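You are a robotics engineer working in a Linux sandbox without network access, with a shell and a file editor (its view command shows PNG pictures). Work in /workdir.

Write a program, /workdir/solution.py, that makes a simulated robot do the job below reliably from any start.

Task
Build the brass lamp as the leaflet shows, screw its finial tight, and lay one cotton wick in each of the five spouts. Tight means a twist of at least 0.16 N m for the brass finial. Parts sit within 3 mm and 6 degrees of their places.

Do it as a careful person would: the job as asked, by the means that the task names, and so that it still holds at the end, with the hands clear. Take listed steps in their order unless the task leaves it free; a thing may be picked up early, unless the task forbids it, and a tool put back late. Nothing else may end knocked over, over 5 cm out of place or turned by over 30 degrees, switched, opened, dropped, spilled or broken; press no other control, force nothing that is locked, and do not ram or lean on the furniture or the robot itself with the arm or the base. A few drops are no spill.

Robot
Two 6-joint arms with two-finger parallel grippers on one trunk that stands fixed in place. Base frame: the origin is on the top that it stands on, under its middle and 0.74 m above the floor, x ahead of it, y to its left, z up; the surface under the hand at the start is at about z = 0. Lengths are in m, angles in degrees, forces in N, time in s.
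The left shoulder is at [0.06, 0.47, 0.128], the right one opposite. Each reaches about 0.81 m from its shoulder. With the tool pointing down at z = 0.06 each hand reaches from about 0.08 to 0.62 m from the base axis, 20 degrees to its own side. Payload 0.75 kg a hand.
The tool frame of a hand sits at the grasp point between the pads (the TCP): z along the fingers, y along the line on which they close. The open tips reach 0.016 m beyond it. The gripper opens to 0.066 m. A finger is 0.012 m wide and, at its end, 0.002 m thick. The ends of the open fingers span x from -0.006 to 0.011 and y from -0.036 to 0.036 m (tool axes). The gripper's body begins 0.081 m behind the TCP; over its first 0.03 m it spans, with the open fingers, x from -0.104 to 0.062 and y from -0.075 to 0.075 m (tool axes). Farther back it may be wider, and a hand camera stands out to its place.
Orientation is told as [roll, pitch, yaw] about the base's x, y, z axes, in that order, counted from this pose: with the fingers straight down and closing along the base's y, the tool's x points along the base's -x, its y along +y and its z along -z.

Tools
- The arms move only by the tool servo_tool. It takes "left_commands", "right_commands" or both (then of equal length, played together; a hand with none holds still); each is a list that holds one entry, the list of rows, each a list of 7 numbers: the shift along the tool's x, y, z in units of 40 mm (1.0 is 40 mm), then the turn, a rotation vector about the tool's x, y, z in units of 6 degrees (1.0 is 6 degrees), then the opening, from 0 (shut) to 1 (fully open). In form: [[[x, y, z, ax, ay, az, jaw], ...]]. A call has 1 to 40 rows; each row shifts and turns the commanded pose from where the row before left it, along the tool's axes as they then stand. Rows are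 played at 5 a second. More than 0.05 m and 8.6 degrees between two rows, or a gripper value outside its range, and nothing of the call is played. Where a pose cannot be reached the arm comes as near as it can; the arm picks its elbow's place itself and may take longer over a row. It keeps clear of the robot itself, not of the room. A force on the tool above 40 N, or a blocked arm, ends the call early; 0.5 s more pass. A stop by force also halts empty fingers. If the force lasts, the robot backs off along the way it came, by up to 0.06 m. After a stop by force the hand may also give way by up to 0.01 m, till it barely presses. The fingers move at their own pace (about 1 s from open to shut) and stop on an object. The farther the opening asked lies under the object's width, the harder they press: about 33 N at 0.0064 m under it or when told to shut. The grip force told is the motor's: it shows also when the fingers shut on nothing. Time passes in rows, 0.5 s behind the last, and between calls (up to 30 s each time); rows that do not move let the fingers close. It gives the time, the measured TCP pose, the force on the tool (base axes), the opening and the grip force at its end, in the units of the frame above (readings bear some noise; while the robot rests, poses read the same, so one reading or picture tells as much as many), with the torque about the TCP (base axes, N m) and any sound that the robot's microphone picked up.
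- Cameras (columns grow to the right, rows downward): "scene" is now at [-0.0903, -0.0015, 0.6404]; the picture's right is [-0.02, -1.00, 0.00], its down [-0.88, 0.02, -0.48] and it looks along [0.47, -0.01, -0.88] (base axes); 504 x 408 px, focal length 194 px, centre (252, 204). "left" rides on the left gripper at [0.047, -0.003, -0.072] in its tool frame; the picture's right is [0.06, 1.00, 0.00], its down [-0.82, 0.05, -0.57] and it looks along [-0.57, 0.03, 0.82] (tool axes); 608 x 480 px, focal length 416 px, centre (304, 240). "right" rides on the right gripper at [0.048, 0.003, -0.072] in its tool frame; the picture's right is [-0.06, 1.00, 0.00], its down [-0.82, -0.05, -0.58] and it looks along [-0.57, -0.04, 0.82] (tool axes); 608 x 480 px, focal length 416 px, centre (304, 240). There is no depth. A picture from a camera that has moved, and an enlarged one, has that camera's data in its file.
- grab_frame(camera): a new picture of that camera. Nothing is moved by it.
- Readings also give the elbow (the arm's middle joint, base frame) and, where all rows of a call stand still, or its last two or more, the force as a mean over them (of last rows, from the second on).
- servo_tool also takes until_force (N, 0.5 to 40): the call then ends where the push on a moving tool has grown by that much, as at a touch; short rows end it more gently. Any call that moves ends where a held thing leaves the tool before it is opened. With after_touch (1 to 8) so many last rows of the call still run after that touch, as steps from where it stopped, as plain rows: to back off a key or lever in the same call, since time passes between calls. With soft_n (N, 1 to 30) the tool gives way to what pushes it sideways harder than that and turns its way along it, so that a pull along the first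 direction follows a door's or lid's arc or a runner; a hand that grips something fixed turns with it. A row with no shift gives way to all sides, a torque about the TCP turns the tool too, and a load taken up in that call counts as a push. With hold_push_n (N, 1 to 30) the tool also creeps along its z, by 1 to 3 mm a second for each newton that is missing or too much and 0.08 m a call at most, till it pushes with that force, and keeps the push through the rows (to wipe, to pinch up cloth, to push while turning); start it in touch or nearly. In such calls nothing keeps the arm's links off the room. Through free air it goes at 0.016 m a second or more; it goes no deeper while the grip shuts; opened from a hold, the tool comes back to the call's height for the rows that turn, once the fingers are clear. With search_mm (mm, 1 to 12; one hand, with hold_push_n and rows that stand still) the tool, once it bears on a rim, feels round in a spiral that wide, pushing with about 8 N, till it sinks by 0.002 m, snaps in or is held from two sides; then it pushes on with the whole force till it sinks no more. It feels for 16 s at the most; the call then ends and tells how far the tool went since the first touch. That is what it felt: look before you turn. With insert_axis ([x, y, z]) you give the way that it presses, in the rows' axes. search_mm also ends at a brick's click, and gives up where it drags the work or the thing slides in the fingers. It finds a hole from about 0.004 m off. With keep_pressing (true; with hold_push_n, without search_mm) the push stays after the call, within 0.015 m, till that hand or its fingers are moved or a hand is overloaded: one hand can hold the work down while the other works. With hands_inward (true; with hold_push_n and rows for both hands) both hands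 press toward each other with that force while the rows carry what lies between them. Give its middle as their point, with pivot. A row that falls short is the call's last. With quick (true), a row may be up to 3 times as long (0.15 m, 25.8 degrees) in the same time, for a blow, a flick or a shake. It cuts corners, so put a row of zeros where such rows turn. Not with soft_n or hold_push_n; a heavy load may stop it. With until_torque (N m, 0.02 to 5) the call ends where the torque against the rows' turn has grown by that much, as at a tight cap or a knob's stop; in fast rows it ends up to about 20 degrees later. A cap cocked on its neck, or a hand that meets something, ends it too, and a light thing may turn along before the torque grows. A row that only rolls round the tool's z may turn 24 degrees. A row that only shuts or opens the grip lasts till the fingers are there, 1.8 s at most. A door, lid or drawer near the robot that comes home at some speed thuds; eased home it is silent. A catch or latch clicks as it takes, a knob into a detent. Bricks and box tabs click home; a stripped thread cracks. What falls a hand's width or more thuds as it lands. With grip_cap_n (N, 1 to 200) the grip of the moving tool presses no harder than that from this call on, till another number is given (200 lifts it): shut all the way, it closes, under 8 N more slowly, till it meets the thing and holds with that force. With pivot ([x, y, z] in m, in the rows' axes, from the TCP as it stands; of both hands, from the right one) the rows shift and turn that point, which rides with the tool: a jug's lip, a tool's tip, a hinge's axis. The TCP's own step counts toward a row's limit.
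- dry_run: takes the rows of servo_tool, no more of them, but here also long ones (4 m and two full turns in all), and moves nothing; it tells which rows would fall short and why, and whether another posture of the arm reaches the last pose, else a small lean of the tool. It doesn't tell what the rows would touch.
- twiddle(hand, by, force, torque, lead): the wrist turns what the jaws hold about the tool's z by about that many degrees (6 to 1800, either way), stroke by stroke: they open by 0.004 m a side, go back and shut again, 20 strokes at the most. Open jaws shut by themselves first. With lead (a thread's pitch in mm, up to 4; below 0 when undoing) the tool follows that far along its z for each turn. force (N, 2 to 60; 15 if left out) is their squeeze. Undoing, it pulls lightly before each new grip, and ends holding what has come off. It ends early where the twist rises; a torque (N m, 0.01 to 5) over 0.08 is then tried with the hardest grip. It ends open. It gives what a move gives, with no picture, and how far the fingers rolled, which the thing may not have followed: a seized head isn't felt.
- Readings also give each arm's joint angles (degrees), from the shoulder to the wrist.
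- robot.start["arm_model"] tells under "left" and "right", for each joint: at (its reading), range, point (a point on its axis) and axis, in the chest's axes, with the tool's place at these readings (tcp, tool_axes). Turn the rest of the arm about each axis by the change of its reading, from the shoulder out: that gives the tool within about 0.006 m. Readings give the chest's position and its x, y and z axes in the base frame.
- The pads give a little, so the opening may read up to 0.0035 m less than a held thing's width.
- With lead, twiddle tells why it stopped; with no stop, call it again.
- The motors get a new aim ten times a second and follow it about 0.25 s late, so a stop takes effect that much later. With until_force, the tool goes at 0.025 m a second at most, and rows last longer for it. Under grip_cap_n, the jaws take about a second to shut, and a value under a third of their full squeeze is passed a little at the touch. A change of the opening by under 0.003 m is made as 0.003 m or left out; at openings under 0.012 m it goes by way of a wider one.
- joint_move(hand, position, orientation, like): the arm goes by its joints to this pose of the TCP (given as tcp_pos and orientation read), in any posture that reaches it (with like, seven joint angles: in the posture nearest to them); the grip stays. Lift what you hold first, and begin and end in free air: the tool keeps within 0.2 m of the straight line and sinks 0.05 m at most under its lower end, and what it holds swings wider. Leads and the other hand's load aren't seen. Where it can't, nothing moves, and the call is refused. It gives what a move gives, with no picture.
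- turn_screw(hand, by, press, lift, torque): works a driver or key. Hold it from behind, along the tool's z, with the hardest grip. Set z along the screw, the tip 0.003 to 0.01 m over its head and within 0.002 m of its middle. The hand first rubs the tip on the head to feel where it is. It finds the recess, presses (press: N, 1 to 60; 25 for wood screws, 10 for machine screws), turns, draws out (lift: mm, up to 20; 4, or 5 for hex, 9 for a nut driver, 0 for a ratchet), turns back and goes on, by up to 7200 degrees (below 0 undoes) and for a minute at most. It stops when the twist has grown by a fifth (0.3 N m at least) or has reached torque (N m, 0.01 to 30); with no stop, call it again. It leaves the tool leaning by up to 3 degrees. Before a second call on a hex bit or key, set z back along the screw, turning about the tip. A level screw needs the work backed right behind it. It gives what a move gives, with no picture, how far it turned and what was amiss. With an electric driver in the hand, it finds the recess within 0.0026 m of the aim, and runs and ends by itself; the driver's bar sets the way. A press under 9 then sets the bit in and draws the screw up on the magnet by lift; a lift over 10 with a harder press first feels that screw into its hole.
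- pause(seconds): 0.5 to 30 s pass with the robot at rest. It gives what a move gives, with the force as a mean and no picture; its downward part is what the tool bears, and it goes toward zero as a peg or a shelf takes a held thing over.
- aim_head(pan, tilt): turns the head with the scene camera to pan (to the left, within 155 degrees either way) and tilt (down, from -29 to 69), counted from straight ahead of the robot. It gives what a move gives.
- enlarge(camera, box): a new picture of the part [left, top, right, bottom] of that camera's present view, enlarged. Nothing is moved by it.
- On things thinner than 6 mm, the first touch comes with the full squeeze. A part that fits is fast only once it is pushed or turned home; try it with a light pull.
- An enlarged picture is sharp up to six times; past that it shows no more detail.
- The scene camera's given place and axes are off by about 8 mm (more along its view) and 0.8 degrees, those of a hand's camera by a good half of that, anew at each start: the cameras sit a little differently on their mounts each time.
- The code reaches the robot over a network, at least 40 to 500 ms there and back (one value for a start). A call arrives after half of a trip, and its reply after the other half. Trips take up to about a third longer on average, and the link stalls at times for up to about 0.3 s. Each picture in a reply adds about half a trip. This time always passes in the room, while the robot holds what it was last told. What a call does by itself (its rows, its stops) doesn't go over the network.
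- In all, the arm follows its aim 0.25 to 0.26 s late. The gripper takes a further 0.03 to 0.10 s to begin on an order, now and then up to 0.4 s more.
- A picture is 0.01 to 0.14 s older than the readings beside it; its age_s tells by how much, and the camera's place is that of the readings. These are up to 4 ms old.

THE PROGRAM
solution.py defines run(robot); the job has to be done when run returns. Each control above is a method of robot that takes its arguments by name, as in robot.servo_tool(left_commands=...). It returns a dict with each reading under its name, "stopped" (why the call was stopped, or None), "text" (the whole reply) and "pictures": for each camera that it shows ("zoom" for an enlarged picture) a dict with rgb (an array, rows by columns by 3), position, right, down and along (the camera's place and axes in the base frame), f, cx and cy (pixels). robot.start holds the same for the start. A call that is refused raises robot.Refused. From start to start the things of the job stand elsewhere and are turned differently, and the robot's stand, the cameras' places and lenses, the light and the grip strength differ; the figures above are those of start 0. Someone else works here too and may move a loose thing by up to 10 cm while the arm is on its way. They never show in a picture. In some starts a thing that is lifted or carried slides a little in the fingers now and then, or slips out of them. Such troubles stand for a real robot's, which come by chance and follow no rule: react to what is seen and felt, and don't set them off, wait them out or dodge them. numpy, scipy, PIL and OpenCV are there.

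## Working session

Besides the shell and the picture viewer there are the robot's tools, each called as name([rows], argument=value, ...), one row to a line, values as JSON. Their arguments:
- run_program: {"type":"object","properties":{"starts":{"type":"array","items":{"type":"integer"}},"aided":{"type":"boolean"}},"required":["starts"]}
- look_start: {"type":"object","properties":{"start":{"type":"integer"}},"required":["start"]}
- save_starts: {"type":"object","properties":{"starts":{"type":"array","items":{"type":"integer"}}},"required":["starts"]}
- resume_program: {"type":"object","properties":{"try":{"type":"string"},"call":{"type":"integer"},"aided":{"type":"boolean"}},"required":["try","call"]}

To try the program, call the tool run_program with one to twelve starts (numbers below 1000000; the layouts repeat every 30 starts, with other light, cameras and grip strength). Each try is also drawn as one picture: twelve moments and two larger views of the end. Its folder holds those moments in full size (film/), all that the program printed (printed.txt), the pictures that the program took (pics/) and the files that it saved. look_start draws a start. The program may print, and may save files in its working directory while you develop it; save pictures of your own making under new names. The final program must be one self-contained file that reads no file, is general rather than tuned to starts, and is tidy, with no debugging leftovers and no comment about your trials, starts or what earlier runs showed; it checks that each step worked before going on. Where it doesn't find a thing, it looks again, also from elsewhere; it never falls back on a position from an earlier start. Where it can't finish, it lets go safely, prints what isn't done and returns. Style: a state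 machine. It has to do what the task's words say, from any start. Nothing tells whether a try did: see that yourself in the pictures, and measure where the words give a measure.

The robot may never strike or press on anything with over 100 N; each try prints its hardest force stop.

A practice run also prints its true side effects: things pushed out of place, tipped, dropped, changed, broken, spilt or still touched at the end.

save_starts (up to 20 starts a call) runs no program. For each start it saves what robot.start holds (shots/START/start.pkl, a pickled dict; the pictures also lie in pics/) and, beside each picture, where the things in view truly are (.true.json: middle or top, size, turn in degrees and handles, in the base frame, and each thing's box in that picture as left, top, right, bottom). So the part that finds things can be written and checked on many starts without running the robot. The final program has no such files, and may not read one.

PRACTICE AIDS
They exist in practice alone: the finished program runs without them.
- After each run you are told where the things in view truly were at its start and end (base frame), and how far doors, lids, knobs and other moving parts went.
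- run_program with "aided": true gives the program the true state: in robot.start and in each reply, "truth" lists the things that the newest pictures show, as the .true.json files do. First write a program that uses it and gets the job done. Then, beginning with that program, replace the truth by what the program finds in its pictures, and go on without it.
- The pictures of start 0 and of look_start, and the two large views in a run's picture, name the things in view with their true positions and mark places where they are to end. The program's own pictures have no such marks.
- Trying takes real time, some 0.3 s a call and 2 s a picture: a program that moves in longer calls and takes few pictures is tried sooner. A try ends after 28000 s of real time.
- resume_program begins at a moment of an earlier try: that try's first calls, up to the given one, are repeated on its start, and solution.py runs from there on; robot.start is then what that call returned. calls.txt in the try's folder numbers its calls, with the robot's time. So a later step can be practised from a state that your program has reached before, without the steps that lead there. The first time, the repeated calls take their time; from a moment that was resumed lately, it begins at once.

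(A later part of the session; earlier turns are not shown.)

```bash
cd /workdir; cat src/d_shapes.py src/e_world.py
```

```text
# ---------------------------------------------------------------------------- the parts

def crease_edge(inner, outer):
    return is_brass(inner) * is_brass(outer)


def box_distance(points, middle, half):
    beyond = np.abs(points - middle) - half
    return norm(np.maximum(beyond, 0)) + np.minimum(beyond.max(-1), 0)


def rod_distance(points, start, end):
    span = end - start
    share = np.clip((points - start) @ span / (span @ span), 0, 1)
    return norm(points - start - share[..., None] * span)


class Shape:
    """A turned part, given by its profile (radius and height in mm) from the bottom up.

    grips pairs each height at which the fingers may hold it with how far their tips pass
    the axis; holes are the radii of the bore in its bottom and top face; hollow continues
    the profile inward from the top rim. The fingers open by play to let it go, and draw
    back by withdrawal.
    """
    CELL, BORDER = 0.5 * MM, 30 * MM

    def __init__(self, name, mass, profile, grips=(), holes=(3.6, 3.6), hollow=(), edge=brass_edge,
                 play=16, withdrawal=45):
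        self.name, self.mass, self.edge = name, mass, edge
        self.play, self.withdrawal = play * MM, withdrawal * MM
        self.profile, self.grips, self.holes = (np.array(v) * MM for v in (profile, grips, holes))
        self.radius, self.height = self.profile.max(0)
        self.middle = UP * self.height / 2
        self.reversible = np.allclose(self.profile[::-1] * [1, -1] + [0, self.height], self.profile)
        section = np.vstack([self.profile[0] * [0, 1], self.profile, self.profile[-1] * [0, 1]])
        self.normals = unit(np.diff(section, axis=0)[:, ::-1] * [1, -1])
        if hollow:
            section = np.vstack([section[:-1], np.array(hollow) * MM])
        self.floor = section[-1, 1]
        size = (np.array([self.height + self.BORDER, self.radius]) + self.BORDER) / self.CELL
        solid = np.zeros(size.astype(int), np.uint8)
        cv2.fillPoly(solid, [np.int32((section + [0, self.BORDER]) / self.CELL * 16)], 1, shift=4)
        self.field = self.CELL * (ndimage.distance_transform_edt(1 - solid)
                                  - ndimage.distance_transform_edt(solid) + solid)
        self.rests = self.resting_tilts(solid)

    def resting_tilts(self, solid):
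        """The tilts of the axis at which the part lies still on a level top."""
        rows, columns = np.nonzero(solid)
        balance = np.array([0, np.average(rows, weights=columns) * self.CELL - self.BORDER])
        corners = np.vstack([self.profile, self.profile * [-1, 1]])
        hull = corners[cv2.convexHull(np.float32(corners / MM), returnPoints=False)[:, 0]]
        tilts = set()
        for a, b in zip(hull, np.roll(hull, -1, 0)):
            along = unit(b - a)
            if -1 * MM < (balance - a) @ along < norm(b - a) + 1 * MM and norm(b - a) > 5.5 * MM:
                tilt = math.acos(along[0])
                tilts.add(round(min(tilt, math.pi - tilt) if self.reversible else tilt, 2))
        return np.array(sorted(tilts))

    def resting_axes(self):
        for tilt in self.rests:
            lying = 0.1 < tilt < math.pi - 0.1
            for yaw in range(0, 360, 15) if lying else [0]:
                yield turn(UP, yaw * DEG) @ turn(Y, tilt)

    def radius_at(self, height):
        return np.interp(height, self.profile[:, 1], self.profile[:, 0])

    def rings(self, count=24):
        around = heading(np.arange(count) * 2 * math.pi / count)
        return self.profile[:, :1, None] * around + self.profile[:, 1:, None] * UP

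    def distance(self, points):
        """Signed distance of points, given in the part's own axes, from its surface."""
        cell = np.stack([points[..., 2] + self.BORDER, np.hypot(points[..., 0], points[..., 1])], -1)
        cell /= self.CELL
        inside = np.clip(cell, 0, np.array(self.field.shape) - 1)
        index = np.rint(inside).astype(int)
        return self.field[index[..., 0], index[..., 1]] + self.CELL * norm(cell - inside)

    def against_background(self, eye, points, normals):
        """Which outline points have none of the part just outside them, seen from the eye."""
        points = points + 0.7 * MM * normals
        reach = max(2 * self.radius, self.height)
        steps = np.arange(-reach, reach, 2 * MM)[:, None]
        probes = points[:, None] + unit(points - eye)[:, None] * steps
        return self.distance(probes).min(1) > 0.1 * MM

    def silhouette(self, eye):
        facing = math.atan2(eye[1], eye[0])
        around = heading(facing + np.arange(0.5, 72) * 5 * DEG)
        points, tangents, outward = [], [], []
        for i, (radius, height) in enumerate(self.profile):
            circle = radius * around + height * UP
            faces = self.normals[i:i + 2, :1, None] * around + self.normals[i:i + 2, 1:, None] * UP
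            rim = np.prod(np.sum(faces * (eye - circle), -1), 0) < 0
            rim[::2] &= radius > 18 * MM
            points.append(circle[rim])
            tangents.append(np.cross(UP, around[rim]))
            outward.append(faces.sum(0)[rim])
        for a, b, (out, up) in zip(self.profile, self.profile[1:], self.normals[1:]):
            cosine = (out * a[0] - up * (eye[2] - a[1])) / (out * norm(eye[:2]) + 1e-12)
            count = round(norm(b - a) / (2 * MM))
            for side in (-1, 1) if abs(cosine) < 1 and count else ():
                radial = heading(facing + side * math.acos(cosine))
                plane = np.array([radial, UP])
                points.append((a + np.outer((np.arange(count) + 0.5) / count, b - a)) @ plane)
                tangents.append(np.tile((b - a) @ plane, (count, 1)))
                outward.append(np.tile([out, up] @ plane, (count, 1)))
        points, tangents, outward = map(np.vstack, (points, tangents, outward))
        return points, sight_normals(eye, points, tangents, outward)

    def face_edges(self, eye):
        """The bore and the near rim of the end face that is turned toward the eye."""
        around = heading(math.atan2(eye[1], eye[0]) + np.arange(-11.5, 12) * 15 * DEG)
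        for end, (radius, height), hole in zip((0, -1), self.profile[[0, -1]], self.holes):
            height = self.floor if end else height
            if hole and unit(eye - height * UP)[2] * self.normals[end, 1] > 0.15:
                circles = [(hole, around, hole_edge)]
                if radius < 0.03 and self.normals[end] @ self.normals[1 if end == 0 else -2] < 0.8:
                    circles.append((radius, around[7:17], crease_edge))
                for size, radial, judge in circles:
                    points = size * radial + height * UP
                    if self.distance(points + 4 * MM * unit(eye - points)).min() > 0:
                        yield points, sight_normals(eye, points, np.cross(UP, radial), radial), judge

    def outline(self, picture, pose):
        eye = pose.inverse().at(picture.pose.p)
        points, normals = self.silhouette(eye)
        free = self.against_background(eye, points, normals)
        for points, normals, judge in [(points[free], normals[free], self.edge),
                                       *self.face_edges(eye)]:
            yield pose.apply(points), normals @ pose.R.T, judge

    def lumps(self):
        """Point sets whose convex hulls make up the part."""
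        rings = self.rings()
        return [rings[i:i + 2].reshape(-1, 3) for i in range(len(rings) - 1)]

    def paint(self, picture, pose, canvas, zoom=1.0, corner=0.0):
        for lump in self.lumps():
            pixels = (picture.project(pose.apply(lump)) - corner) * zoom
            cv2.fillConvexPoly(canvas, cv2.convexHull(np.int32(pixels * 8)), 1, shift=3)
        return canvas

    def balls(self):
        """A coarse cover of the part, for carrying it clear of other things."""
        points = np.vstack([self.rings(10).reshape(-1, 3) * [share, share, 1] for share in (0.4, 1)])
        return np.column_stack([points, np.full(len(points), self.radius / 4)])

    def grasps(self, tilts):
        """Tool poses in the part's axes for these tilts (degrees), and the fingers' width."""
        for height, overshoot in self.grips:
            for tilt in tilts:
                axes = tool_axes(0.0, tilt * DEG)
                yield (Pose(height * UP - axes @ (FINGERTIP - overshoot * UP), axes),
                       2 * self.radius_at(height))

    def spins(self):
        """The turns about its axis that leave the part looking the same."""
        return np.arange(0, 360, 10) * DEG


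class Dish(Shape):
    """The oil dish: a bowl with five spouts, which is held by its slanting wall."""
    SPOUT_AXES = turn(UP, np.arange(5) * 72 * DEG)
    # One side of a spout: root and tip of its upper edge, tip and root of its lower edge.
    SPOUT = np.array([[57.3, 8, 24.8], [68.6, 6.6, 22.7], [68.8, 6.6, 18.4], [55, 8, 16]]) * MM
    WALL, WALL_SLANT = np.array([54.3, 0, 20.5]) * MM, 23 * DEG

    def resting_axes(self):
        return (turn(UP, yaw * DEG) @ turn(Y, tilt) for tilt in (0, math.pi) for yaw in range(0, 72, 6))

    def distance(self, points):
        radius = np.hypot(points[..., 0], points[..., 1])
        angle = wrap(5 * np.arctan2(points[..., 1], points[..., 0])) / 5
        short = 69 * MM - radius * np.cos(angle)
        spout = np.maximum.reduce([
            np.abs(radius * np.sin(angle)) - 6.6 * MM - 0.12 * short, -short, short - 16 * MM,
            points[..., 2] - 22.7 * MM - 0.19 * short, 18.4 * MM - 0.176 * short - points[..., 2]])
        return np.minimum(super().distance(points), spout)

    def silhouette(self, eye):
        groups = [super().silhouette(eye)]
        left, right = self.SPOUT, self.SPOUT * [1, -1, 1]
        edges = [(side[a], side[b]) for side in (left, right) for a, b in ((0, 1), (2, 3))]
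        for axes in self.SPOUT_AXES:
            middle = axes @ (left.mean(0) * [1, 0, 1])
            for a, b in np.array(edges + [(left[2], right[2])]) @ axes.T:
                points = a + np.outer(np.linspace(0.15, 0.85, 4), b - a)
                groups.append((points, sight_normals(eye, points, b - a, points - middle)))
        return map(np.vstack, zip(*groups))

    def lumps(self):
        spout = np.vstack([self.SPOUT, self.SPOUT * [1, -1, 1]])
        return super().lumps() + [spout @ axes.T for axes in self.SPOUT_AXES]

    def grasps(self, tilts):
        for between in (29 * DEG, 43 * DEG):
            wall = Pose.upright(np.zeros(3), between) @ Pose(self.WALL, turn(Y, self.WALL_SLANT))
            for tilt in tilts:
                for yaw in (-90 * DEG, 90 * DEG) if abs(tilt) < 42 else ():
                    axes = tool_axes(yaw, tilt * DEG)
                    yield wall @ Pose(-axes @ (FINGERTIP - 4 * MM * UP), axes), 4 * MM

    def spins(self):
        return np.arange(5) * 72 * DEG


FOOT = Shape("foot", 1.0, [(66, 0), (66, 5), (60.5, 6.5), (60, 11), (45, 18), (28, 28), (28, 32)],
             holes=(0, 0))
BELL = Shape("bell piece", 0.1, [(26, 0), (26, 3), (24.4, 9.6), (21.4, 16), (17, 21), (12.6, 25),
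                                 (14, 28.5), (13.2, 32)], [(31.5, 6)])
LARGE_COLLAR = Shape("large collar", 0.1, [(13, 0), (26.3, 2), (27, 3), (27, 8), (26.3, 9), (13, 11)],
                     [(8, 5)])
VASE = Shape("vase piece", 0.1, [(11, 0), (15.5, 6), (17.3, 13), (14.5, 22), (10.7, 31), (11, 38),
                                 (12, 45)], [(42, 8)])
SMALL_COLLAR = Shape("small collar", 0.05, [(11, 0), (19.3, 2), (20, 3), (20, 8), (19.3, 9), (11, 11)],
                     [(8, 5)])
BEAD = Shape("stem bead", 0.05, [(10, 0), (14.2, 5), (15, 10), (14.2, 15), (10, 20)], [(11, 7)])
FLARED = Shape("flared piece", 0.05, [(13, 0), (13, 8), (22, 20), (22, 25)], [(22.5, 8)])
DISH = Dish("oil dish", 0.2, [(13, 0), (13, 4), (44, 8), (51, 11), (55, 17.5), (58, 25)],
            hollow=[(54.2, 25), (49, 12), (0, 12)])
SLEEVE = Shape("top sleeve", 0.03, [(10, 0), (11.5, 2.5), (11.5, 15.5), (10, 18)], [(11, 6)])
FINIAL = Shape("finial", 0.08, [(11.8, 0), (11.8, 16), (7, 16.1), (7, 18.5), (10.3, 23.5), (11.7, 28),
                                (9.8, 34.5), (6.3, 44), (0.9, 62)], [(11, 5), (28, 5)], holes=(3, 0))
WICK = Shape("wick", 0.0, [(3.2, 0), (3.2, 52)], [(19.5, 2.5)], holes=(0, 0), edge=cotton_edge,
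             play=8, withdrawal=30)

STACK = [BELL, LARGE_COLLAR, VASE, SMALL_COLLAR, BEAD, FLARED, DISH, SLEEVE]
SEATS = dict(zip(STACK + [FINIAL], BOARD_TOP + np.cumsum([part.floor for part in [FOOT] + STACK])))
ROD_RADIUS, ROD_TOP = 3 * MM, BOARD_TOP + 0.217
THREAD_RADIUS, THREAD_LENGTH, PITCH = 2.75 * MM, 11 * MM, 1 * MM
WICK_SEATS = Pose(np.zeros(3), Dish.SPOUT_AXES) @ Pose(np.array([20, 0, 15.2]) * MM, turn(Y, 80 * DEG))


# ---------------------------------------------------------------------------- the room

@dataclass(eq=False)
class Part:
    """A part and its pose: in the room or, while it is held, in the tool's axes."""
    shape: Shape
    pose: Pose
    score: float = 0.0

    @property
    def middle(self):
        return self.pose.at(self.shape.middle)


def balls_in(low, high, radius):
    """Balls (x, y, z, radius) that fill a box; all given in mm."""
    lines = [np.linspace(a + radius, b - radius, 1 + math.ceil((b - a - 2 * radius) / (1.7 * radius + 1)))
             for a, b in zip(low, high)]
    return np.stack(np.meshgrid(*lines, [radius]), -1).reshape(-1, 4) * MM


def moved_balls(pose, balls):
    points = pose.apply(balls[..., :3])
    return np.concatenate([points, np.broadcast_to(balls[..., 3:], points.shape[:-1] + (1,))], -1)


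FINGER_BALLS = np.vstack([
    balls_in((back, 0, z - half), (front, 2 * half, z + half), half) for z, back, front, half in (
        (15, -1.5, 7.7, 1), (11, -3, 9, 1.8), (6, -5, 10, 3), (-1, -7, 12, 4.5), (-11, -11, 14, 7),
        (-24, -16, 18, 9.5), (-40, -24, 22, 13), (-57, -29, 25, 15))])
BODY_BALLS = np.vstack([
    balls_in((-34, -77, -104), (22, 77, -70), 12),
    balls_in((-110, -28, -142), (-54, 28, -89), 14),
    balls_in((24, -23, -106), (66, 23, -68), 14),
    balls_in((-62, -18, -136), (-26, 18, -100), 18)])
WRIST_BALLS = balls_in((-38, -38, -235), (38, 38, -95), 38)


def hand_balls(width):
    finger = FINGER_BALLS + [0, width / 2, 0, 0]
    return np.vstack([finger, finger * [1, -1, 1, 1], BODY_BALLS, WRIST_BALLS])


def link_balls(arm, q):
    """Balls along the upper arm and the forearm."""
    elbow, wrist, _, _ = arm.linkage.chain(q + arm.calibration.offsets)
    shoulder = arm.linkage.shoulder
    points = np.stack([a + share * (b - a) for a, b in ((shoulder, elbow), (elbow, wrist))
                       for share in (0.17, 0.33, 0.5, 0.67, 0.83, 1)][2:], -2)
    balls = np.concatenate([points, np.full(points.shape[:-1] + (1,), 0.04)], -1)
    return moved_balls(arm.calibration.base, balls)


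def arm_balls(arm, q, width=FULL_OPENING, held=None):
    """The links, the hand and what it holds, as balls in the room."""
    hand = hand_balls(width)
    if held:
        hand = np.vstack([hand, moved_balls(held.pose, held.shape.balls())])
    return np.concatenate([link_balls(arm, q), moved_balls(arm.calibration.tool(q), hand)], -2)


def ball_gaps(these, those):
    """The gap between each of these balls and the nearest of those."""
    those = np.swapaxes(those, -1, -2)
    squares = (np.sum(these[..., :3] ** 2, -1, keepdims=True) - 2 * these[..., :3] @ those[..., :3, :]
               + np.sum(those[..., :3, :] ** 2, -2, keepdims=True))
    return (np.sqrt(np.maximum(squares, 0)) - these[..., 3:] - those[..., 3:, :]).min(-1)


def own_gap(arm, q):
    """The gap between the hand's body and the arm that carries it."""
    body = moved_balls(arm.calibration.tool(q), BODY_BALLS)
    return ball_gaps(link_balls(arm, q)[..., :-1, :], body).min(-1)


def hidden_by(balls, eye, points):
    """Which points lie behind any of the balls, seen from the eye."""
    rays, centres = points - eye, balls[:, :3] - eye
    depth = unit(rays) @ centres.T
    aside = np.sum(centres ** 2, -1) - depth ** 2
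    return np.any((aside < balls[:, 3] ** 2) & (depth > 0.02) & (depth < norm(rays)[:, None]), 1)


class World:
    """What is known of the room: the board, the loose parts and the lamp as far as built."""
    POST = np.array([[0, 0, -0.05], [0, 0, 0.05], [-0.08, 0, 0.65]])

    def __init__(self, board):
        self.board = board
        self.loose, self.built = [], []
        self.foot = self.rails = None

    def on_board(self, points):
        return (points - self.board.p) @ self.board.R

    def rod(self, height):
        return flat(self.foot.pose.p) + height * UP

    def placed(self, shape):
        return next((part for part in self.built if part.shape is shape), None)

    def move_lamp(self, point):
        """Notes a new place of the foot, and so of all that sits on it."""
        for part in self.built:
            part.pose = part.pose.shifted(flat(point - self.foot.pose.p))
        self.foot = Part(FOOT, Pose.upright(flat(point) + BOARD_TOP * UP))

    def empty_seats(self):
        """Where the wicks are to lie in the spouts that have none yet."""
        seats = self.placed(DISH).pose @ WICK_SEATS
        wicks = [part.middle for part in self.built if part.shape is WICK]
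        return [seats[k] for k in range(5) if all(norm(seats[k].at(WICK.middle) - wick) > 0.02 for wick in wicks)]

    def in_work_area(self, points):
        x, y = np.moveaxis(self.on_board(points)[..., :2], -1, 0)
        return (x > -0.3) & (x < BOARD_HALF[0] + 0.035) & (np.abs(y) < BOARD_HALF[1] + 0.1)

    def rails_distance(self, points):
        if self.rails is None:
            return np.inf
        return box_distance(np.abs(self.on_board(points) - self.rails), RAIL_OFFSET * X, RAIL_HALF)

    def ground_distance(self, points):
        local = self.on_board(points)
        board = box_distance(local, UP * (BOARD_TOP - 0.05), np.append(BOARD_HALF, 0.05))
        return np.minimum(np.minimum(local[..., 2], board), self.rails_distance(points))

    def furniture_distance(self, points):
        """From the camera post, the arms' bases, the leaflet and what stands behind the board."""
        local = self.on_board(points)
        behind = local[..., 0] - BOARD_HALF[0] - 8 * MM
        leaflet = np.maximum.reduce([0.94 * (0.364 * local[..., 2] - behind), local[..., 2] - 0.27,
                                     np.abs(local[..., 1]) - 0.33])
        mirrored = np.abs(points) * Y + points * (X + UP)
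        return np.minimum.reduce([
            leaflet, np.maximum(-behind + 0.01, local[..., 2] - 0.12),
            rod_distance(points, *self.POST[:2]) - 0.052, rod_distance(points, *self.POST[1:]) - 0.04,
            box_distance(mirrored, np.array([0, 0.47, 0]), np.array([0.135, 0.075, 0.02])),
            box_distance(mirrored, np.array([0.06, 0.47, 0.08]), np.array([0.05, 0.05, 0.08]))])

    def parts_distance(self, points, skip=()):
        """From the rod and the parts, up to 0.1 m."""
        distance = np.full(points.shape[:-1], 0.1)
        if self.foot and self.foot not in skip:
            rod = rod_distance(points, self.rod(0.03), self.rod(ROD_TOP - ROD_RADIUS)) - ROD_RADIUS
            distance = np.minimum(distance, rod)
        for part in [self.foot] + self.built + self.loose:
            if part and part not in skip:
                size = max(part.shape.radius, part.shape.height / 2)
                near = np.sum((points - part.middle) ** 2, -1) < (size + 0.08) ** 2
                local = (points[near] - part.pose.p) @ part.pose.R
                distance[near] = np.minimum(distance[near], part.shape.distance(local))
        return distance

    def gaps(self, balls, skip=()):
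        """Each ball's gaps to the ground, to the furniture and to the parts."""
        points = balls[..., :3]
        return np.array([self.ground_distance(points), self.furniture_distance(points),
                         self.parts_distance(points, skip)]) - balls[..., 3]

    def rested(self, shape, pose, way=-UP):
        """The pose shifted along a downward direction until the part touches the ground."""
        points = shape.rings().reshape(-1, 3)
        for _ in range(6):
            gap = self.ground_distance(pose.apply(points)).min()
            pose = pose.shifted(way * gap / max(-way[2], 0.3))
        return pose

    def nearest_edge(self, shape, pose):
        """The direction of a board edge that the part may be leaning on, or None."""
        beyond = np.abs(self.on_board(pose.apply(shape.rings().reshape(-1, 3)))[:, :2]) - BOARD_HALF
        if beyond.max(1).min() > 6 * MM or beyond.max() < -2 * MM:
            return None
        return self.board.R[:, 1 - np.argmax(beyond.max(0))]
```

```bash
cd /workdir; cat src/f_find.py; cat dev/mock.py
```

```text
# ---------------------------------------------------------------------------- finding things

def fit_part(shape, picture, pose, prior, search, screen=None):
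    """Fits a part within a search distance; screen holds balls that may hide some of it."""
    def outline(picture, pose):
        for points, normals, judge in shape.outline(picture, pose):
            seen = slice(None) if screen is None else ~hidden_by(screen, picture.pose.p, points)
            yield points[seen], normals[seen], judge

    scale = picture.scale(pose.p)
    widest, finest = max(search * scale, 4), max(0.5 * MM * scale, 3)
    reaches = np.geomspace(widest, finest, 2 + int(math.log2(1 + widest / finest)))
    return fit_outline(outline, [picture], pose, prior, [*reaches, finest])


def bore_shows(shape, picture, pose):
    """How plainly a dark bore shows where the pose has one (0 to 1)."""
    for points, _, judge in shape.face_edges(pose.inverse().at(picture.pose.p)):
        if judge is hole_edge:
            rim = pose.apply(points)
            inner, outer = (picture.sample(picture.project(rim.mean(0) + size * (rim - rim.mean(0))))
                            for size in (0.5, 1.6))
            return hole_edge(inner, outer).mean()
    return 0.0


def fit_resting(shape, picture, pose, world, search):
    """The best fit of a part that lies on the board, on the table or across an edge."""
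    way = unit(pose.at(shape.middle) - picture.pose.p)
    starts, edge = [(pose, 0.3 * DEG)], world.nearest_edge(shape, world.rested(shape, pose, way))
    if edge is not None:
        middle = Pose(pose.at(shape.middle), np.eye(3))
        starts += [(middle @ Pose(np.zeros(3), turn(edge, lean * DEG)) @ middle.inverse() @ pose, 6 * DEG)
                   for lean in (0, -20, 20)]
    fits = []
    for pose, lean in starts:
        prior = spread(np.array([search, search, 0.7 * MM]), np.array([lean, lean, 15 * DEG]))
        for width in (search, search / 3):
            fit = fit_part(shape, picture, world.rested(shape, pose, way), prior, width)
            pose = fit.pose
        fits.append(Part(shape, pose, fit.support + 0.15 * bore_shows(shape, picture, pose)
                         - 0.07 * (lean > 1 * DEG)))
        if fits[0].score > 0.95:
            break
    return max(fits, key=lambda part: part.score)


def brass_blobs(picture, world, known):
    """The brass areas of the work area, less the known parts: (corner, mask, spot) of each."""
    mask = is_brass(picture.rgb) > 0.5
    for part in known:
        mask &= part.shape.paint(picture, part.pose, np.zeros(mask.shape, np.uint8)) == 0
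    mask[rows, columns] = world.in_work_area(picture.on_level(np.column_stack([columns, rows]), 0.02))
    labels, _ = ndimage.label(ndimage.binary_opening(ndimage.binary_fill_holes(mask), iterations=2))
    for label, box in enumerate(ndimage.find_objects(labels), 1):
        corner, blob = np.array([box[1].start, box[0].start]), labels[box] == label
        yield corner, blob, picture.on_level(corner + np.argwhere(blob).mean(0)[::-1], 0.025)


def match_silhouettes(picture, corner, blob, spot, shapes):
    """The shapes and resting poses whose silhouettes best match a brass area."""
    scale = picture.scale(spot)
    zoom, border, area = min(1.0, 700 / scale), int(0.012 * scale), blob.sum() / scale ** 2
    padded = cv2.resize(np.pad(blob, border).astype(np.float32), None, fx=zoom, fy=zoom,
                        interpolation=cv2.INTER_AREA)
    matches = []
    for shape in shapes:
        half = int(1.35 * math.hypot(shape.radius, shape.height / 2) * scale * zoom) + 4
        for axes in shape.resting_axes() if area > shape.radius * shape.height else ():
            pose = Pose(spot - axes @ shape.middle, axes)
            inside = shape.paint(picture, pose, np.zeros((2 * half + 1,) * 2, np.uint8), zoom,
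                                 picture.project(spot) - half / zoom)
            around = cv2.dilate(inside, np.ones((5, 5), np.uint8)) - inside
            kernel = inside / inside.sum() - 0.6 * around / max(around.sum(), 1)
            response = cv2.filter2D(padded, -1, kernel, borderType=cv2.BORDER_CONSTANT)
            _, score, _, place = cv2.minMaxLoc(response)
            middle = picture.on_level((np.array(place) + 0.5) / zoom - 0.5 + corner - border, 0.025)
            matches.append(Part(shape, pose.shifted(middle - spot), score + 0.04 * (axes[2, 2] > 0.99)))
    kept = []
    for match in sorted(matches, key=lambda match: -match.score):
        if match.score > max(0.55, kept[0].score - 0.15 if kept else 0) and len(kept) < 6 and all(
                other.shape is not match.shape or angle_between(match.pose.axis, other.pose.axis) > 0.7
                for other in kept):
            kept.append(match)
    return kept


def recognise(pictures, shapes, world, known=()):
    """Finds at most one part of each shape among the brass things in these pictures."""
    found = []
    for least in (0.8, 0.68, 0.58):
        missing = [shape for shape in shapes if all(part.shape is not shape for part in found)]
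        candidates, spots = [], []
        for picture in pictures if missing else ():
            for corner, blob, spot in brass_blobs(picture, world, [*known, *found]):
                whole = corner.min() > 1 and np.all(corner + blob.shape[::-1] < picture.size - 1)
                if any(norm(spot - other) < 0.01 for other in spots) or (least > 0.7 and not whole):
                    continue
                spots += [spot] * bool(whole)
                for match in match_silhouettes(picture, corner, blob, spot, missing):
                    part = fit_resting(match.shape, picture, match.pose, world, 4 * MM)
                    part.score = 0.6 * part.score + 0.4 * match.score
                    candidates.append((part, picture))
        for part, picture in sorted(candidates, key=lambda entry: -entry[0].score):
            taken, own = np.zeros((2, *picture.rgb.shape[:2]), np.uint8)
            for other in found:
                other.shape.paint(picture, other.pose, taken)
            part.shape.paint(picture, part.pose, own)
            if (part.score > least and (own & taken).sum() < 0.4 * own.sum()
                    and all(other.shape is not part.shape for other in found)):
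                found.append(part)
    return found


def is_cotton(rgb):
    return (rgb[..., 1] > 70) & (redness(rgb) < 0.2) & (yellowness(rgb) < 0.3)


def find_wicks(picture, world):
    """The wicks that lie on the board."""
    mask = is_cotton(picture.rgb) & ~ndimage.binary_dilation(
        ndimage.binary_opening(is_brass(picture.rgb) > 0.5, iterations=2), iterations=2)
    local = world.on_board(picture.on_level(np.column_stack([columns, rows]), BOARD_TOP))
    mask[rows, columns] = np.all(np.abs(local[:, :2]) < BOARD_HALF - 2 * MM, 1)
    labels, _ = ndimage.label(ndimage.binary_closing(mask, iterations=2))
    for label, box in enumerate(ndimage.find_objects(labels), 1):
        rows, columns = np.nonzero(labels[box] == label)
        if len(rows) < 40:
            continue
        pixels = np.column_stack([columns + box[1].start, rows + box[0].start])
        on_rails = (world.rails is None
                    or world.rails_distance(picture.on_level(pixels.mean(0), RAIL_TOP)) < RAIL_OFFSET)
        height = (RAIL_TOP if on_rails else BOARD_TOP) + WICK.radius
        points = picture.on_level(pixels, height)
        centre = points.mean(0)
        along = np.linalg.eigh(np.cov(points.T))[1][:, 2]
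        ends = np.percentile((points - centre) @ along, [0.5, 99.5])
        width = np.std((points - centre) @ np.cross(UP, along))
        if (abs(np.ptp(ends) - WICK.height) < 0.009 and 1.1 * MM < width < 3 * MM
                and norm(flat(centre - world.foot.pose.p)) > FOOT.radius):
            yield Part(WICK, Pose.along(centre + (ends.mean() - WICK.height / 2) * along, along))


def rod_offset(picture, foot, heights, search, screen):
    """How far aside the rod stands in a picture: direction, distance and edge strength."""
    aside = unit(np.cross(foot + heights[0] * UP - picture.pose.p, UP))
    step = 0.1 * MM
    offsets = np.arange(-round(search / step) - 40, round(search / step) + 41) * step
    points = foot + np.arange(*heights, 0.25 * MM)[:, None, None] * UP + offsets[:, None] * aside
    points = points[picture.shows(points).all(1)
                    & ~hidden_by(screen, picture.pose.p, points[:, len(offsets) // 2])]
    if len(points) < 16:
        return aside, 0.0, 0.0
    strip = ndimage.uniform_filter1d(np.log(picture.sample(picture.project(points)) + 12), 8, axis=0)
    edges = np.sqrt(np.minimum(norm(strip[:, 4:] - strip[:, :-4]), 0.3)).mean(0) ** 2
    half = round((THREAD_RADIUS if heights[0] > ROD_TOP - 1.5 * THREAD_LENGTH else ROD_RADIUS) / step)
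    pairs = ndimage.gaussian_filter1d(np.sqrt(edges[2 * half:] * edges[:-2 * half]), 1.5)
    best = np.argmax(pairs)
    return aside, offsets[best + half + 2], pairs[best]


"""Offline stand-in for the robot: exact kinematics, crude pictures, simple gripping. mock.py [fault=..] N ..."""
exec(open('/workdir/dev/t14.py').read().split("if __name__")[0])
BOX=lambda lo,hi: np.array([[x,y,z] for x in(lo[0],hi[0]) for y in(lo[1],hi[1]) for z in(lo[2],hi[2])])
class Mock:
    class Refused(Exception): pass
    def __init__(s,n,faults=()):
        s.start=start(n).start; s.W=true_world(n); s.time=0; s.faults=faults; s.rng=np.random.default_rng(n); s.tight=False
        s.arms={h:Arm(s,h) for h in('left','right')}; s.lens={c:Picture(d) for c,d in s.start['pictures'].items()}
        for a in s.arms.values(): a.cmd=a.linkage.forward(a.command); a.w=0.066; a.part=None; a.rel=None
        s.depth=None; s.picks=0; s.sounds=[]
        for sh in SEATS:
            if not any(p.shape is sh for p in s.W.loose):
                spots,_=free_spots(s.W,Part(sh,ORIGIN),None); s.W.loose.append(Part(sh,Pose.upright(spots[-1]))); print('  (mock put',sh.name,')')
    def parts(s): return s.W.loose+s.W.built+[a.part for a in s.arms.values() if a.part]
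    def reply(s,stopped=None):
        r=dict(stopped=stopped,text='',time=s.time,pictures={})
        for h,a in s.arms.items():
            T=a.linkage.forward(a.q); R=T.R@FINGERS_DOWN
            r[h+'_tcp_pos']=T.p.round(4).tolist(); r[h+'_orientation']=np.degrees([math.atan2(R[2,1],R[2,2]),-math.asin(R[2,0]),math.atan2(R[1,0],R[0,0])]).round(1).tolist()
            r[h+'_width']=a.w; r[h+'_grip_force']=25. if a.part else 0.; r[h+'_contact_force']=[0,0,0]; r[h+'_moment']=[0,0,0]
        return r
    def go(s,a):
        c=a.linkage.inverse(a.cmd); assert np.isfinite(c).all(),'out of reach'
        lo,hi=a.band(c); a.q=np.clip(a.q,c+lo,c+hi); W=s.W
        if not a.part: return
        T=a.linkage.forward(a.q); p=a.part; new=T@a.rel; sh=p.shape; off=norm(flat(new.p-W.rod(0))); floor=None; stop=None
        if sh is FINIAL and (s.depth is not None or off<1.5*MM and new.p[2]<ROD_TOP):
            d=rotation_vector(new.R@p.pose.R.T)[2]; s.depth=(s.depth or 0)-d/2/math.pi*PITCH
            if s.depth>ROD_TOP-SEATS[FINIAL]: s.depth=ROD_TOP-SEATS[FINIAL]; s.tight=True; stop='the torque rose'
            floor=ROD_TOP-max(s.depth,0)
            if s.depth<=0.1*MM and new.p[2]>ROD_TOP or s.depth<0: s.depth=None; floor=max(ROD_TOP,new.p[2])
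            a.q=a.linkage.inverse(T.shifted((floor-new.p[2])*UP))
        elif sh is not WICK and 1.2*MM<off<sh.profile[0,0] and p.pose.p[2]>ROD_TOP-1*MM>new.p[2]-1*MM:
            a.q=a.linkage.inverse(T.shifted((ROD_TOP-new.p[2])*UP))
        p.pose=a.linkage.forward(a.q)@a.rel
        return stop
    def release(s,a):
        p,W=a.part,s.W; a.part=None; off=norm(flat(p.pose.p-W.rod(0))); up=lambda z:Pose(W.rod(z),swing(p.pose.axis,UP*np.sign(p.pose.axis[2]))@p.pose.R)
        if p.shape is FINIAL and s.depth is not None: p.pose=up(ROD_TOP-s.depth); W.built.append(p)
        elif p.shape is WICK and W.placed(DISH) and norm(flat(p.middle-W.rod(0)))<0.07:
            W.built.append(p); seats=W.placed(DISH).pose@WICK_SEATS; k=np.argmin(norm(seats.at(WICK.middle)-p.middle)); print('  (mock wick miss',(p.middle-seats[k].at(WICK.middle))/MM,')')
        elif p.shape is not WICK and abs(p.pose.axis[2])>0.9 and norm(flat(p.middle-W.rod(0)))<3*MM and p.middle[2]-p.shape.height/2<ROD_TOP:
            p.pose=Pose(W.rod(SEATS[p.shape]),p.pose.R if p.pose.axis[2]>0 else p.pose.R@turn(X,math.pi)); p.pose=up(SEATS[p.shape]); W.built.append(p)
        else:
            if norm(flat(p.middle-W.rod(0)))<0.09: p.pose=p.pose.shifted(flat(free_spots(W,p,None)[0][0]-p.middle))
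            tilt=angle_between(p.pose.axis,UP); rests=np.concatenate([p.shape.rests,math.pi-p.shape.rests]) if p.shape.reversible else p.shape.rests
            t=rests[np.argmin(abs(rests-tilt))]; ax=math.cos(t)*UP+math.sin(t)*unit(flat(p.pose.axis)+1e-9); R=swing(p.pose.axis,ax)@p.pose.R
            p.pose=W.rested(p.shape,Pose(p.middle-R@p.shape.middle,R)); W.loose.append(p)
    def jaw(s,a,w):
        if a.part:
            if w>a.w: s.release(a); a.w=w
            return
        T=a.linkage.forward(a.q)
        if w<a.w:
            ys=np.arange(-a.w/2,a.w/2,0.25*MM)
            for p in s.W.loose+[b for b in s.W.built if b.shape in(FINIAL,WICK)]:
                ins=np.array([p.shape.distance(p.pose.inverse().apply(T.apply(np.array([3.1*MM,0,z*MM])+np.outer(ys,Y))))<=0 for z in(15,13,11,9,7)]).any(0)
                if ins.sum()>3 and np.ptp(ys[ins])>w:
                    a.w=np.ptp(ys[ins])-0.3*MM; a.part=p; (s.W.loose if p in s.W.loose else s.W.built).remove(p)
                    p.pose=p.pose.shifted(-(ys[ins].max()+ys[ins].min())/2*flat(T.R[:,1])); a.rel=T.inverse()@p.pose; s.picks+=1; s.rows=0; return
        a.w=w
    def servo_tool(s,left_commands=None,right_commands=None,quick=False,**o):
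        a=s.arms['left' if left_commands else 'right']; rows=np.array((left_commands or right_commands)[0]); s.time+=0.7
        assert 1<=len(rows)<=40 and np.isfinite(rows).all()
        for r in rows:
            assert norm(r[:3])*0.04<0.05*(3 if quick else 1) and norm(r[3:6])*6<8.6*(3 if quick else 1) and 0<=r[6]<=1
            a.cmd=a.cmd@Pose(r[:3]*0.04,rotation(r[3:6]*6*DEG)); stop=s.go(a); s.jaw(a,r[6]*0.066); s.time+=0.2
            if a.part:
                s.rows+=1
                if ('drop%d'%s.picks) in s.faults and s.rows==14: s.release(a); a.w=0; print('  (mock drop)'); return s.reply('the held thing left the tool')
            T=a.linkage.forward(a.q); gap=s.W.gaps(moved_balls(T,hand_balls(a.w))).min(-1)
            if gap.min()<-2.5*MM: print('  (mock touch',a.name,gap/MM,')')
            if stop and 'until_torque' in o: a.cmd=T; return s.reply(stop)
        return s.reply()
    def joint_move(s,hand,position,orientation,like):
        a=s.arms[hand]; r,p,y=np.radians(orientation); a.cmd=Pose(np.array(position),turn(UP,y)@turn(Y,p)@turn(X,r)@FINGERS_DOWN); s.go(a); s.time+=1.5; return s.reply()
    def pause(s,seconds): s.time+=seconds; return s.reply()
    def aim_head(s,pan,tilt): return s.reply()
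    def grab_frame(s,camera): return s.enlarge(camera,None)
    def enlarge(s,camera,box):
        L=s.lens[camera]; a=s.arms.get(camera); pose=a.linkage.forward(a.q)@a.calibration.told_mount if a else L.told
        b=box or [0,0,*L.size]; k=L.size[0]/(b[2]-b[0]); size=(L.size[0],int(round((b[3]-b[1])*k))); c=(L.centre+0.5-b[:2])*k
        d=dict(rgb=np.zeros((size[1]*2,size[0]*2,3),np.uint8),position=pose.p,right=pose.R[:,0],down=pose.R[:,1],along=pose.R[:,2],f=L.f*k*2,cx=c[0]*2,cy=c[1]*2)
        pic=Picture(d); im=np.zeros_like(d['rgb']); im[:]=(215,205,175); W=s.W
        def fill(pts,col):
            if pic.local(pts)[:,2].min()>0.004: cv2.fillConvexPoly(im,cv2.convexHull(np.int32(np.clip(pic.project(pts),-2e4,2e4)*8)),col,shift=3)
        for x in np.arange(-0.14,0.139,0.04):
            for y in np.arange(-0.29,0.289,0.058): fill(W.board.apply(BOX((max(x-1e-3,-.1392),max(y-1e-3,-.2892),0.001),(min(x+.04,.1392),min(y+.058,.2892),0.011))),(125,62,50))
        for x in(-1,1): fill(W.board.apply(W.rails+x*RAIL_OFFSET*X+BOX((-.003,-.09,.012),(.003,.09,.02))),(70,40,30))
        items=[]; T=W.foot.pose
        for p in [W.foot]+s.parts():
            for i,l in enumerate(p.shape.lumps()):
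                g=1-0.12*(i%2); pts=p.pose.apply(l); items.append((pts,(235,232,220) if p.shape is WICK else (200*g,160*g,60*g)))
            if p.shape is not WICK and p is not W.foot:
                for z,r,sg in((0,p.shape.holes[0],-1),(p.shape.floor,p.shape.holes[1],1)):
                    if r and sg*(p.pose.inverse().at(pose.p)[2]-z)>0: items.append((p.pose.apply(r*heading(np.arange(16)*math.pi/8)+z*UP),(40,30,12),-0.02 if p not in W.built else 0))
        top=max([0.044]+[p.pose.p[2]+p.shape.floor for p in W.built if p.shape is not WICK])
        for z in np.arange(top,ROD_TOP-1e-4,0.002):
            if not any(p.shape is not WICK and p.shape.distance(p.pose.inverse().at(W.rod(z+0.001)))<=0 for p in s.parts()):
                r=THREAD_RADIUS if z>ROD_TOP-THREAD_LENGTH else ROD_RADIUS; ring=r*heading(np.arange(16)*math.pi/8)
                items.append((np.vstack([ring+W.rod(z),ring+W.rod(min(z+.002,ROD_TOP))]),(130,100,35),-0.03))
        for b in s.arms.values():
            for side in(-1,1):
                f=np.vstack([FINGER,FINGER[[0,4]]*[1,0,1]+[0,.012,0]]); items.append((b.linkage.forward(b.q).apply((f+[0,b.w/2,0])*[1,side,1]),(25,25,28),-0.008))
        for it in sorted(items,key=lambda it:-norm(it[0].mean(0)-pose.p)-(it[2] if len(it)>2 else 0)): fill(it[0],it[1])
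        d.update(rgb=cv2.resize(im,size,interpolation=cv2.INTER_AREA),f=L.f*k,cx=c[0],cy=c[1]); s.last=d['rgb']; s.time+=0.2
        if os.environ.get('PICS'): cv2.imwrite('/tmp/mock/%03d.png'%CLOCK[0].calls,d['rgb'][...,::-1])
        return dict(stopped=None,text='',pictures={'zoom' if box else camera:d})
if __name__=='__main__':
    os.makedirs('/tmp/mock',exist_ok=True); os.chdir('/tmp/mock')
    for extra in [a for a in sys.argv[1:] if a.endswith('.py')]: exec(open('/workdir/'+extra).read())
    for n in [int(a) for a in sys.argv[1:] if a.isdigit()]:
        m=Mock(n,sys.argv[1:]); t0=time.time(); KEPT.clear(); SNAPS.clear(); run(m)
        print('RESULT',n,'built',len(m.W.built),'tight',m.tight,'loose',[p.shape.name for p in m.W.loose],'time %.0f cpu %.0f calls %d'%(m.time,time.time()-t0,CLOCK[0].calls),flush=True)
```

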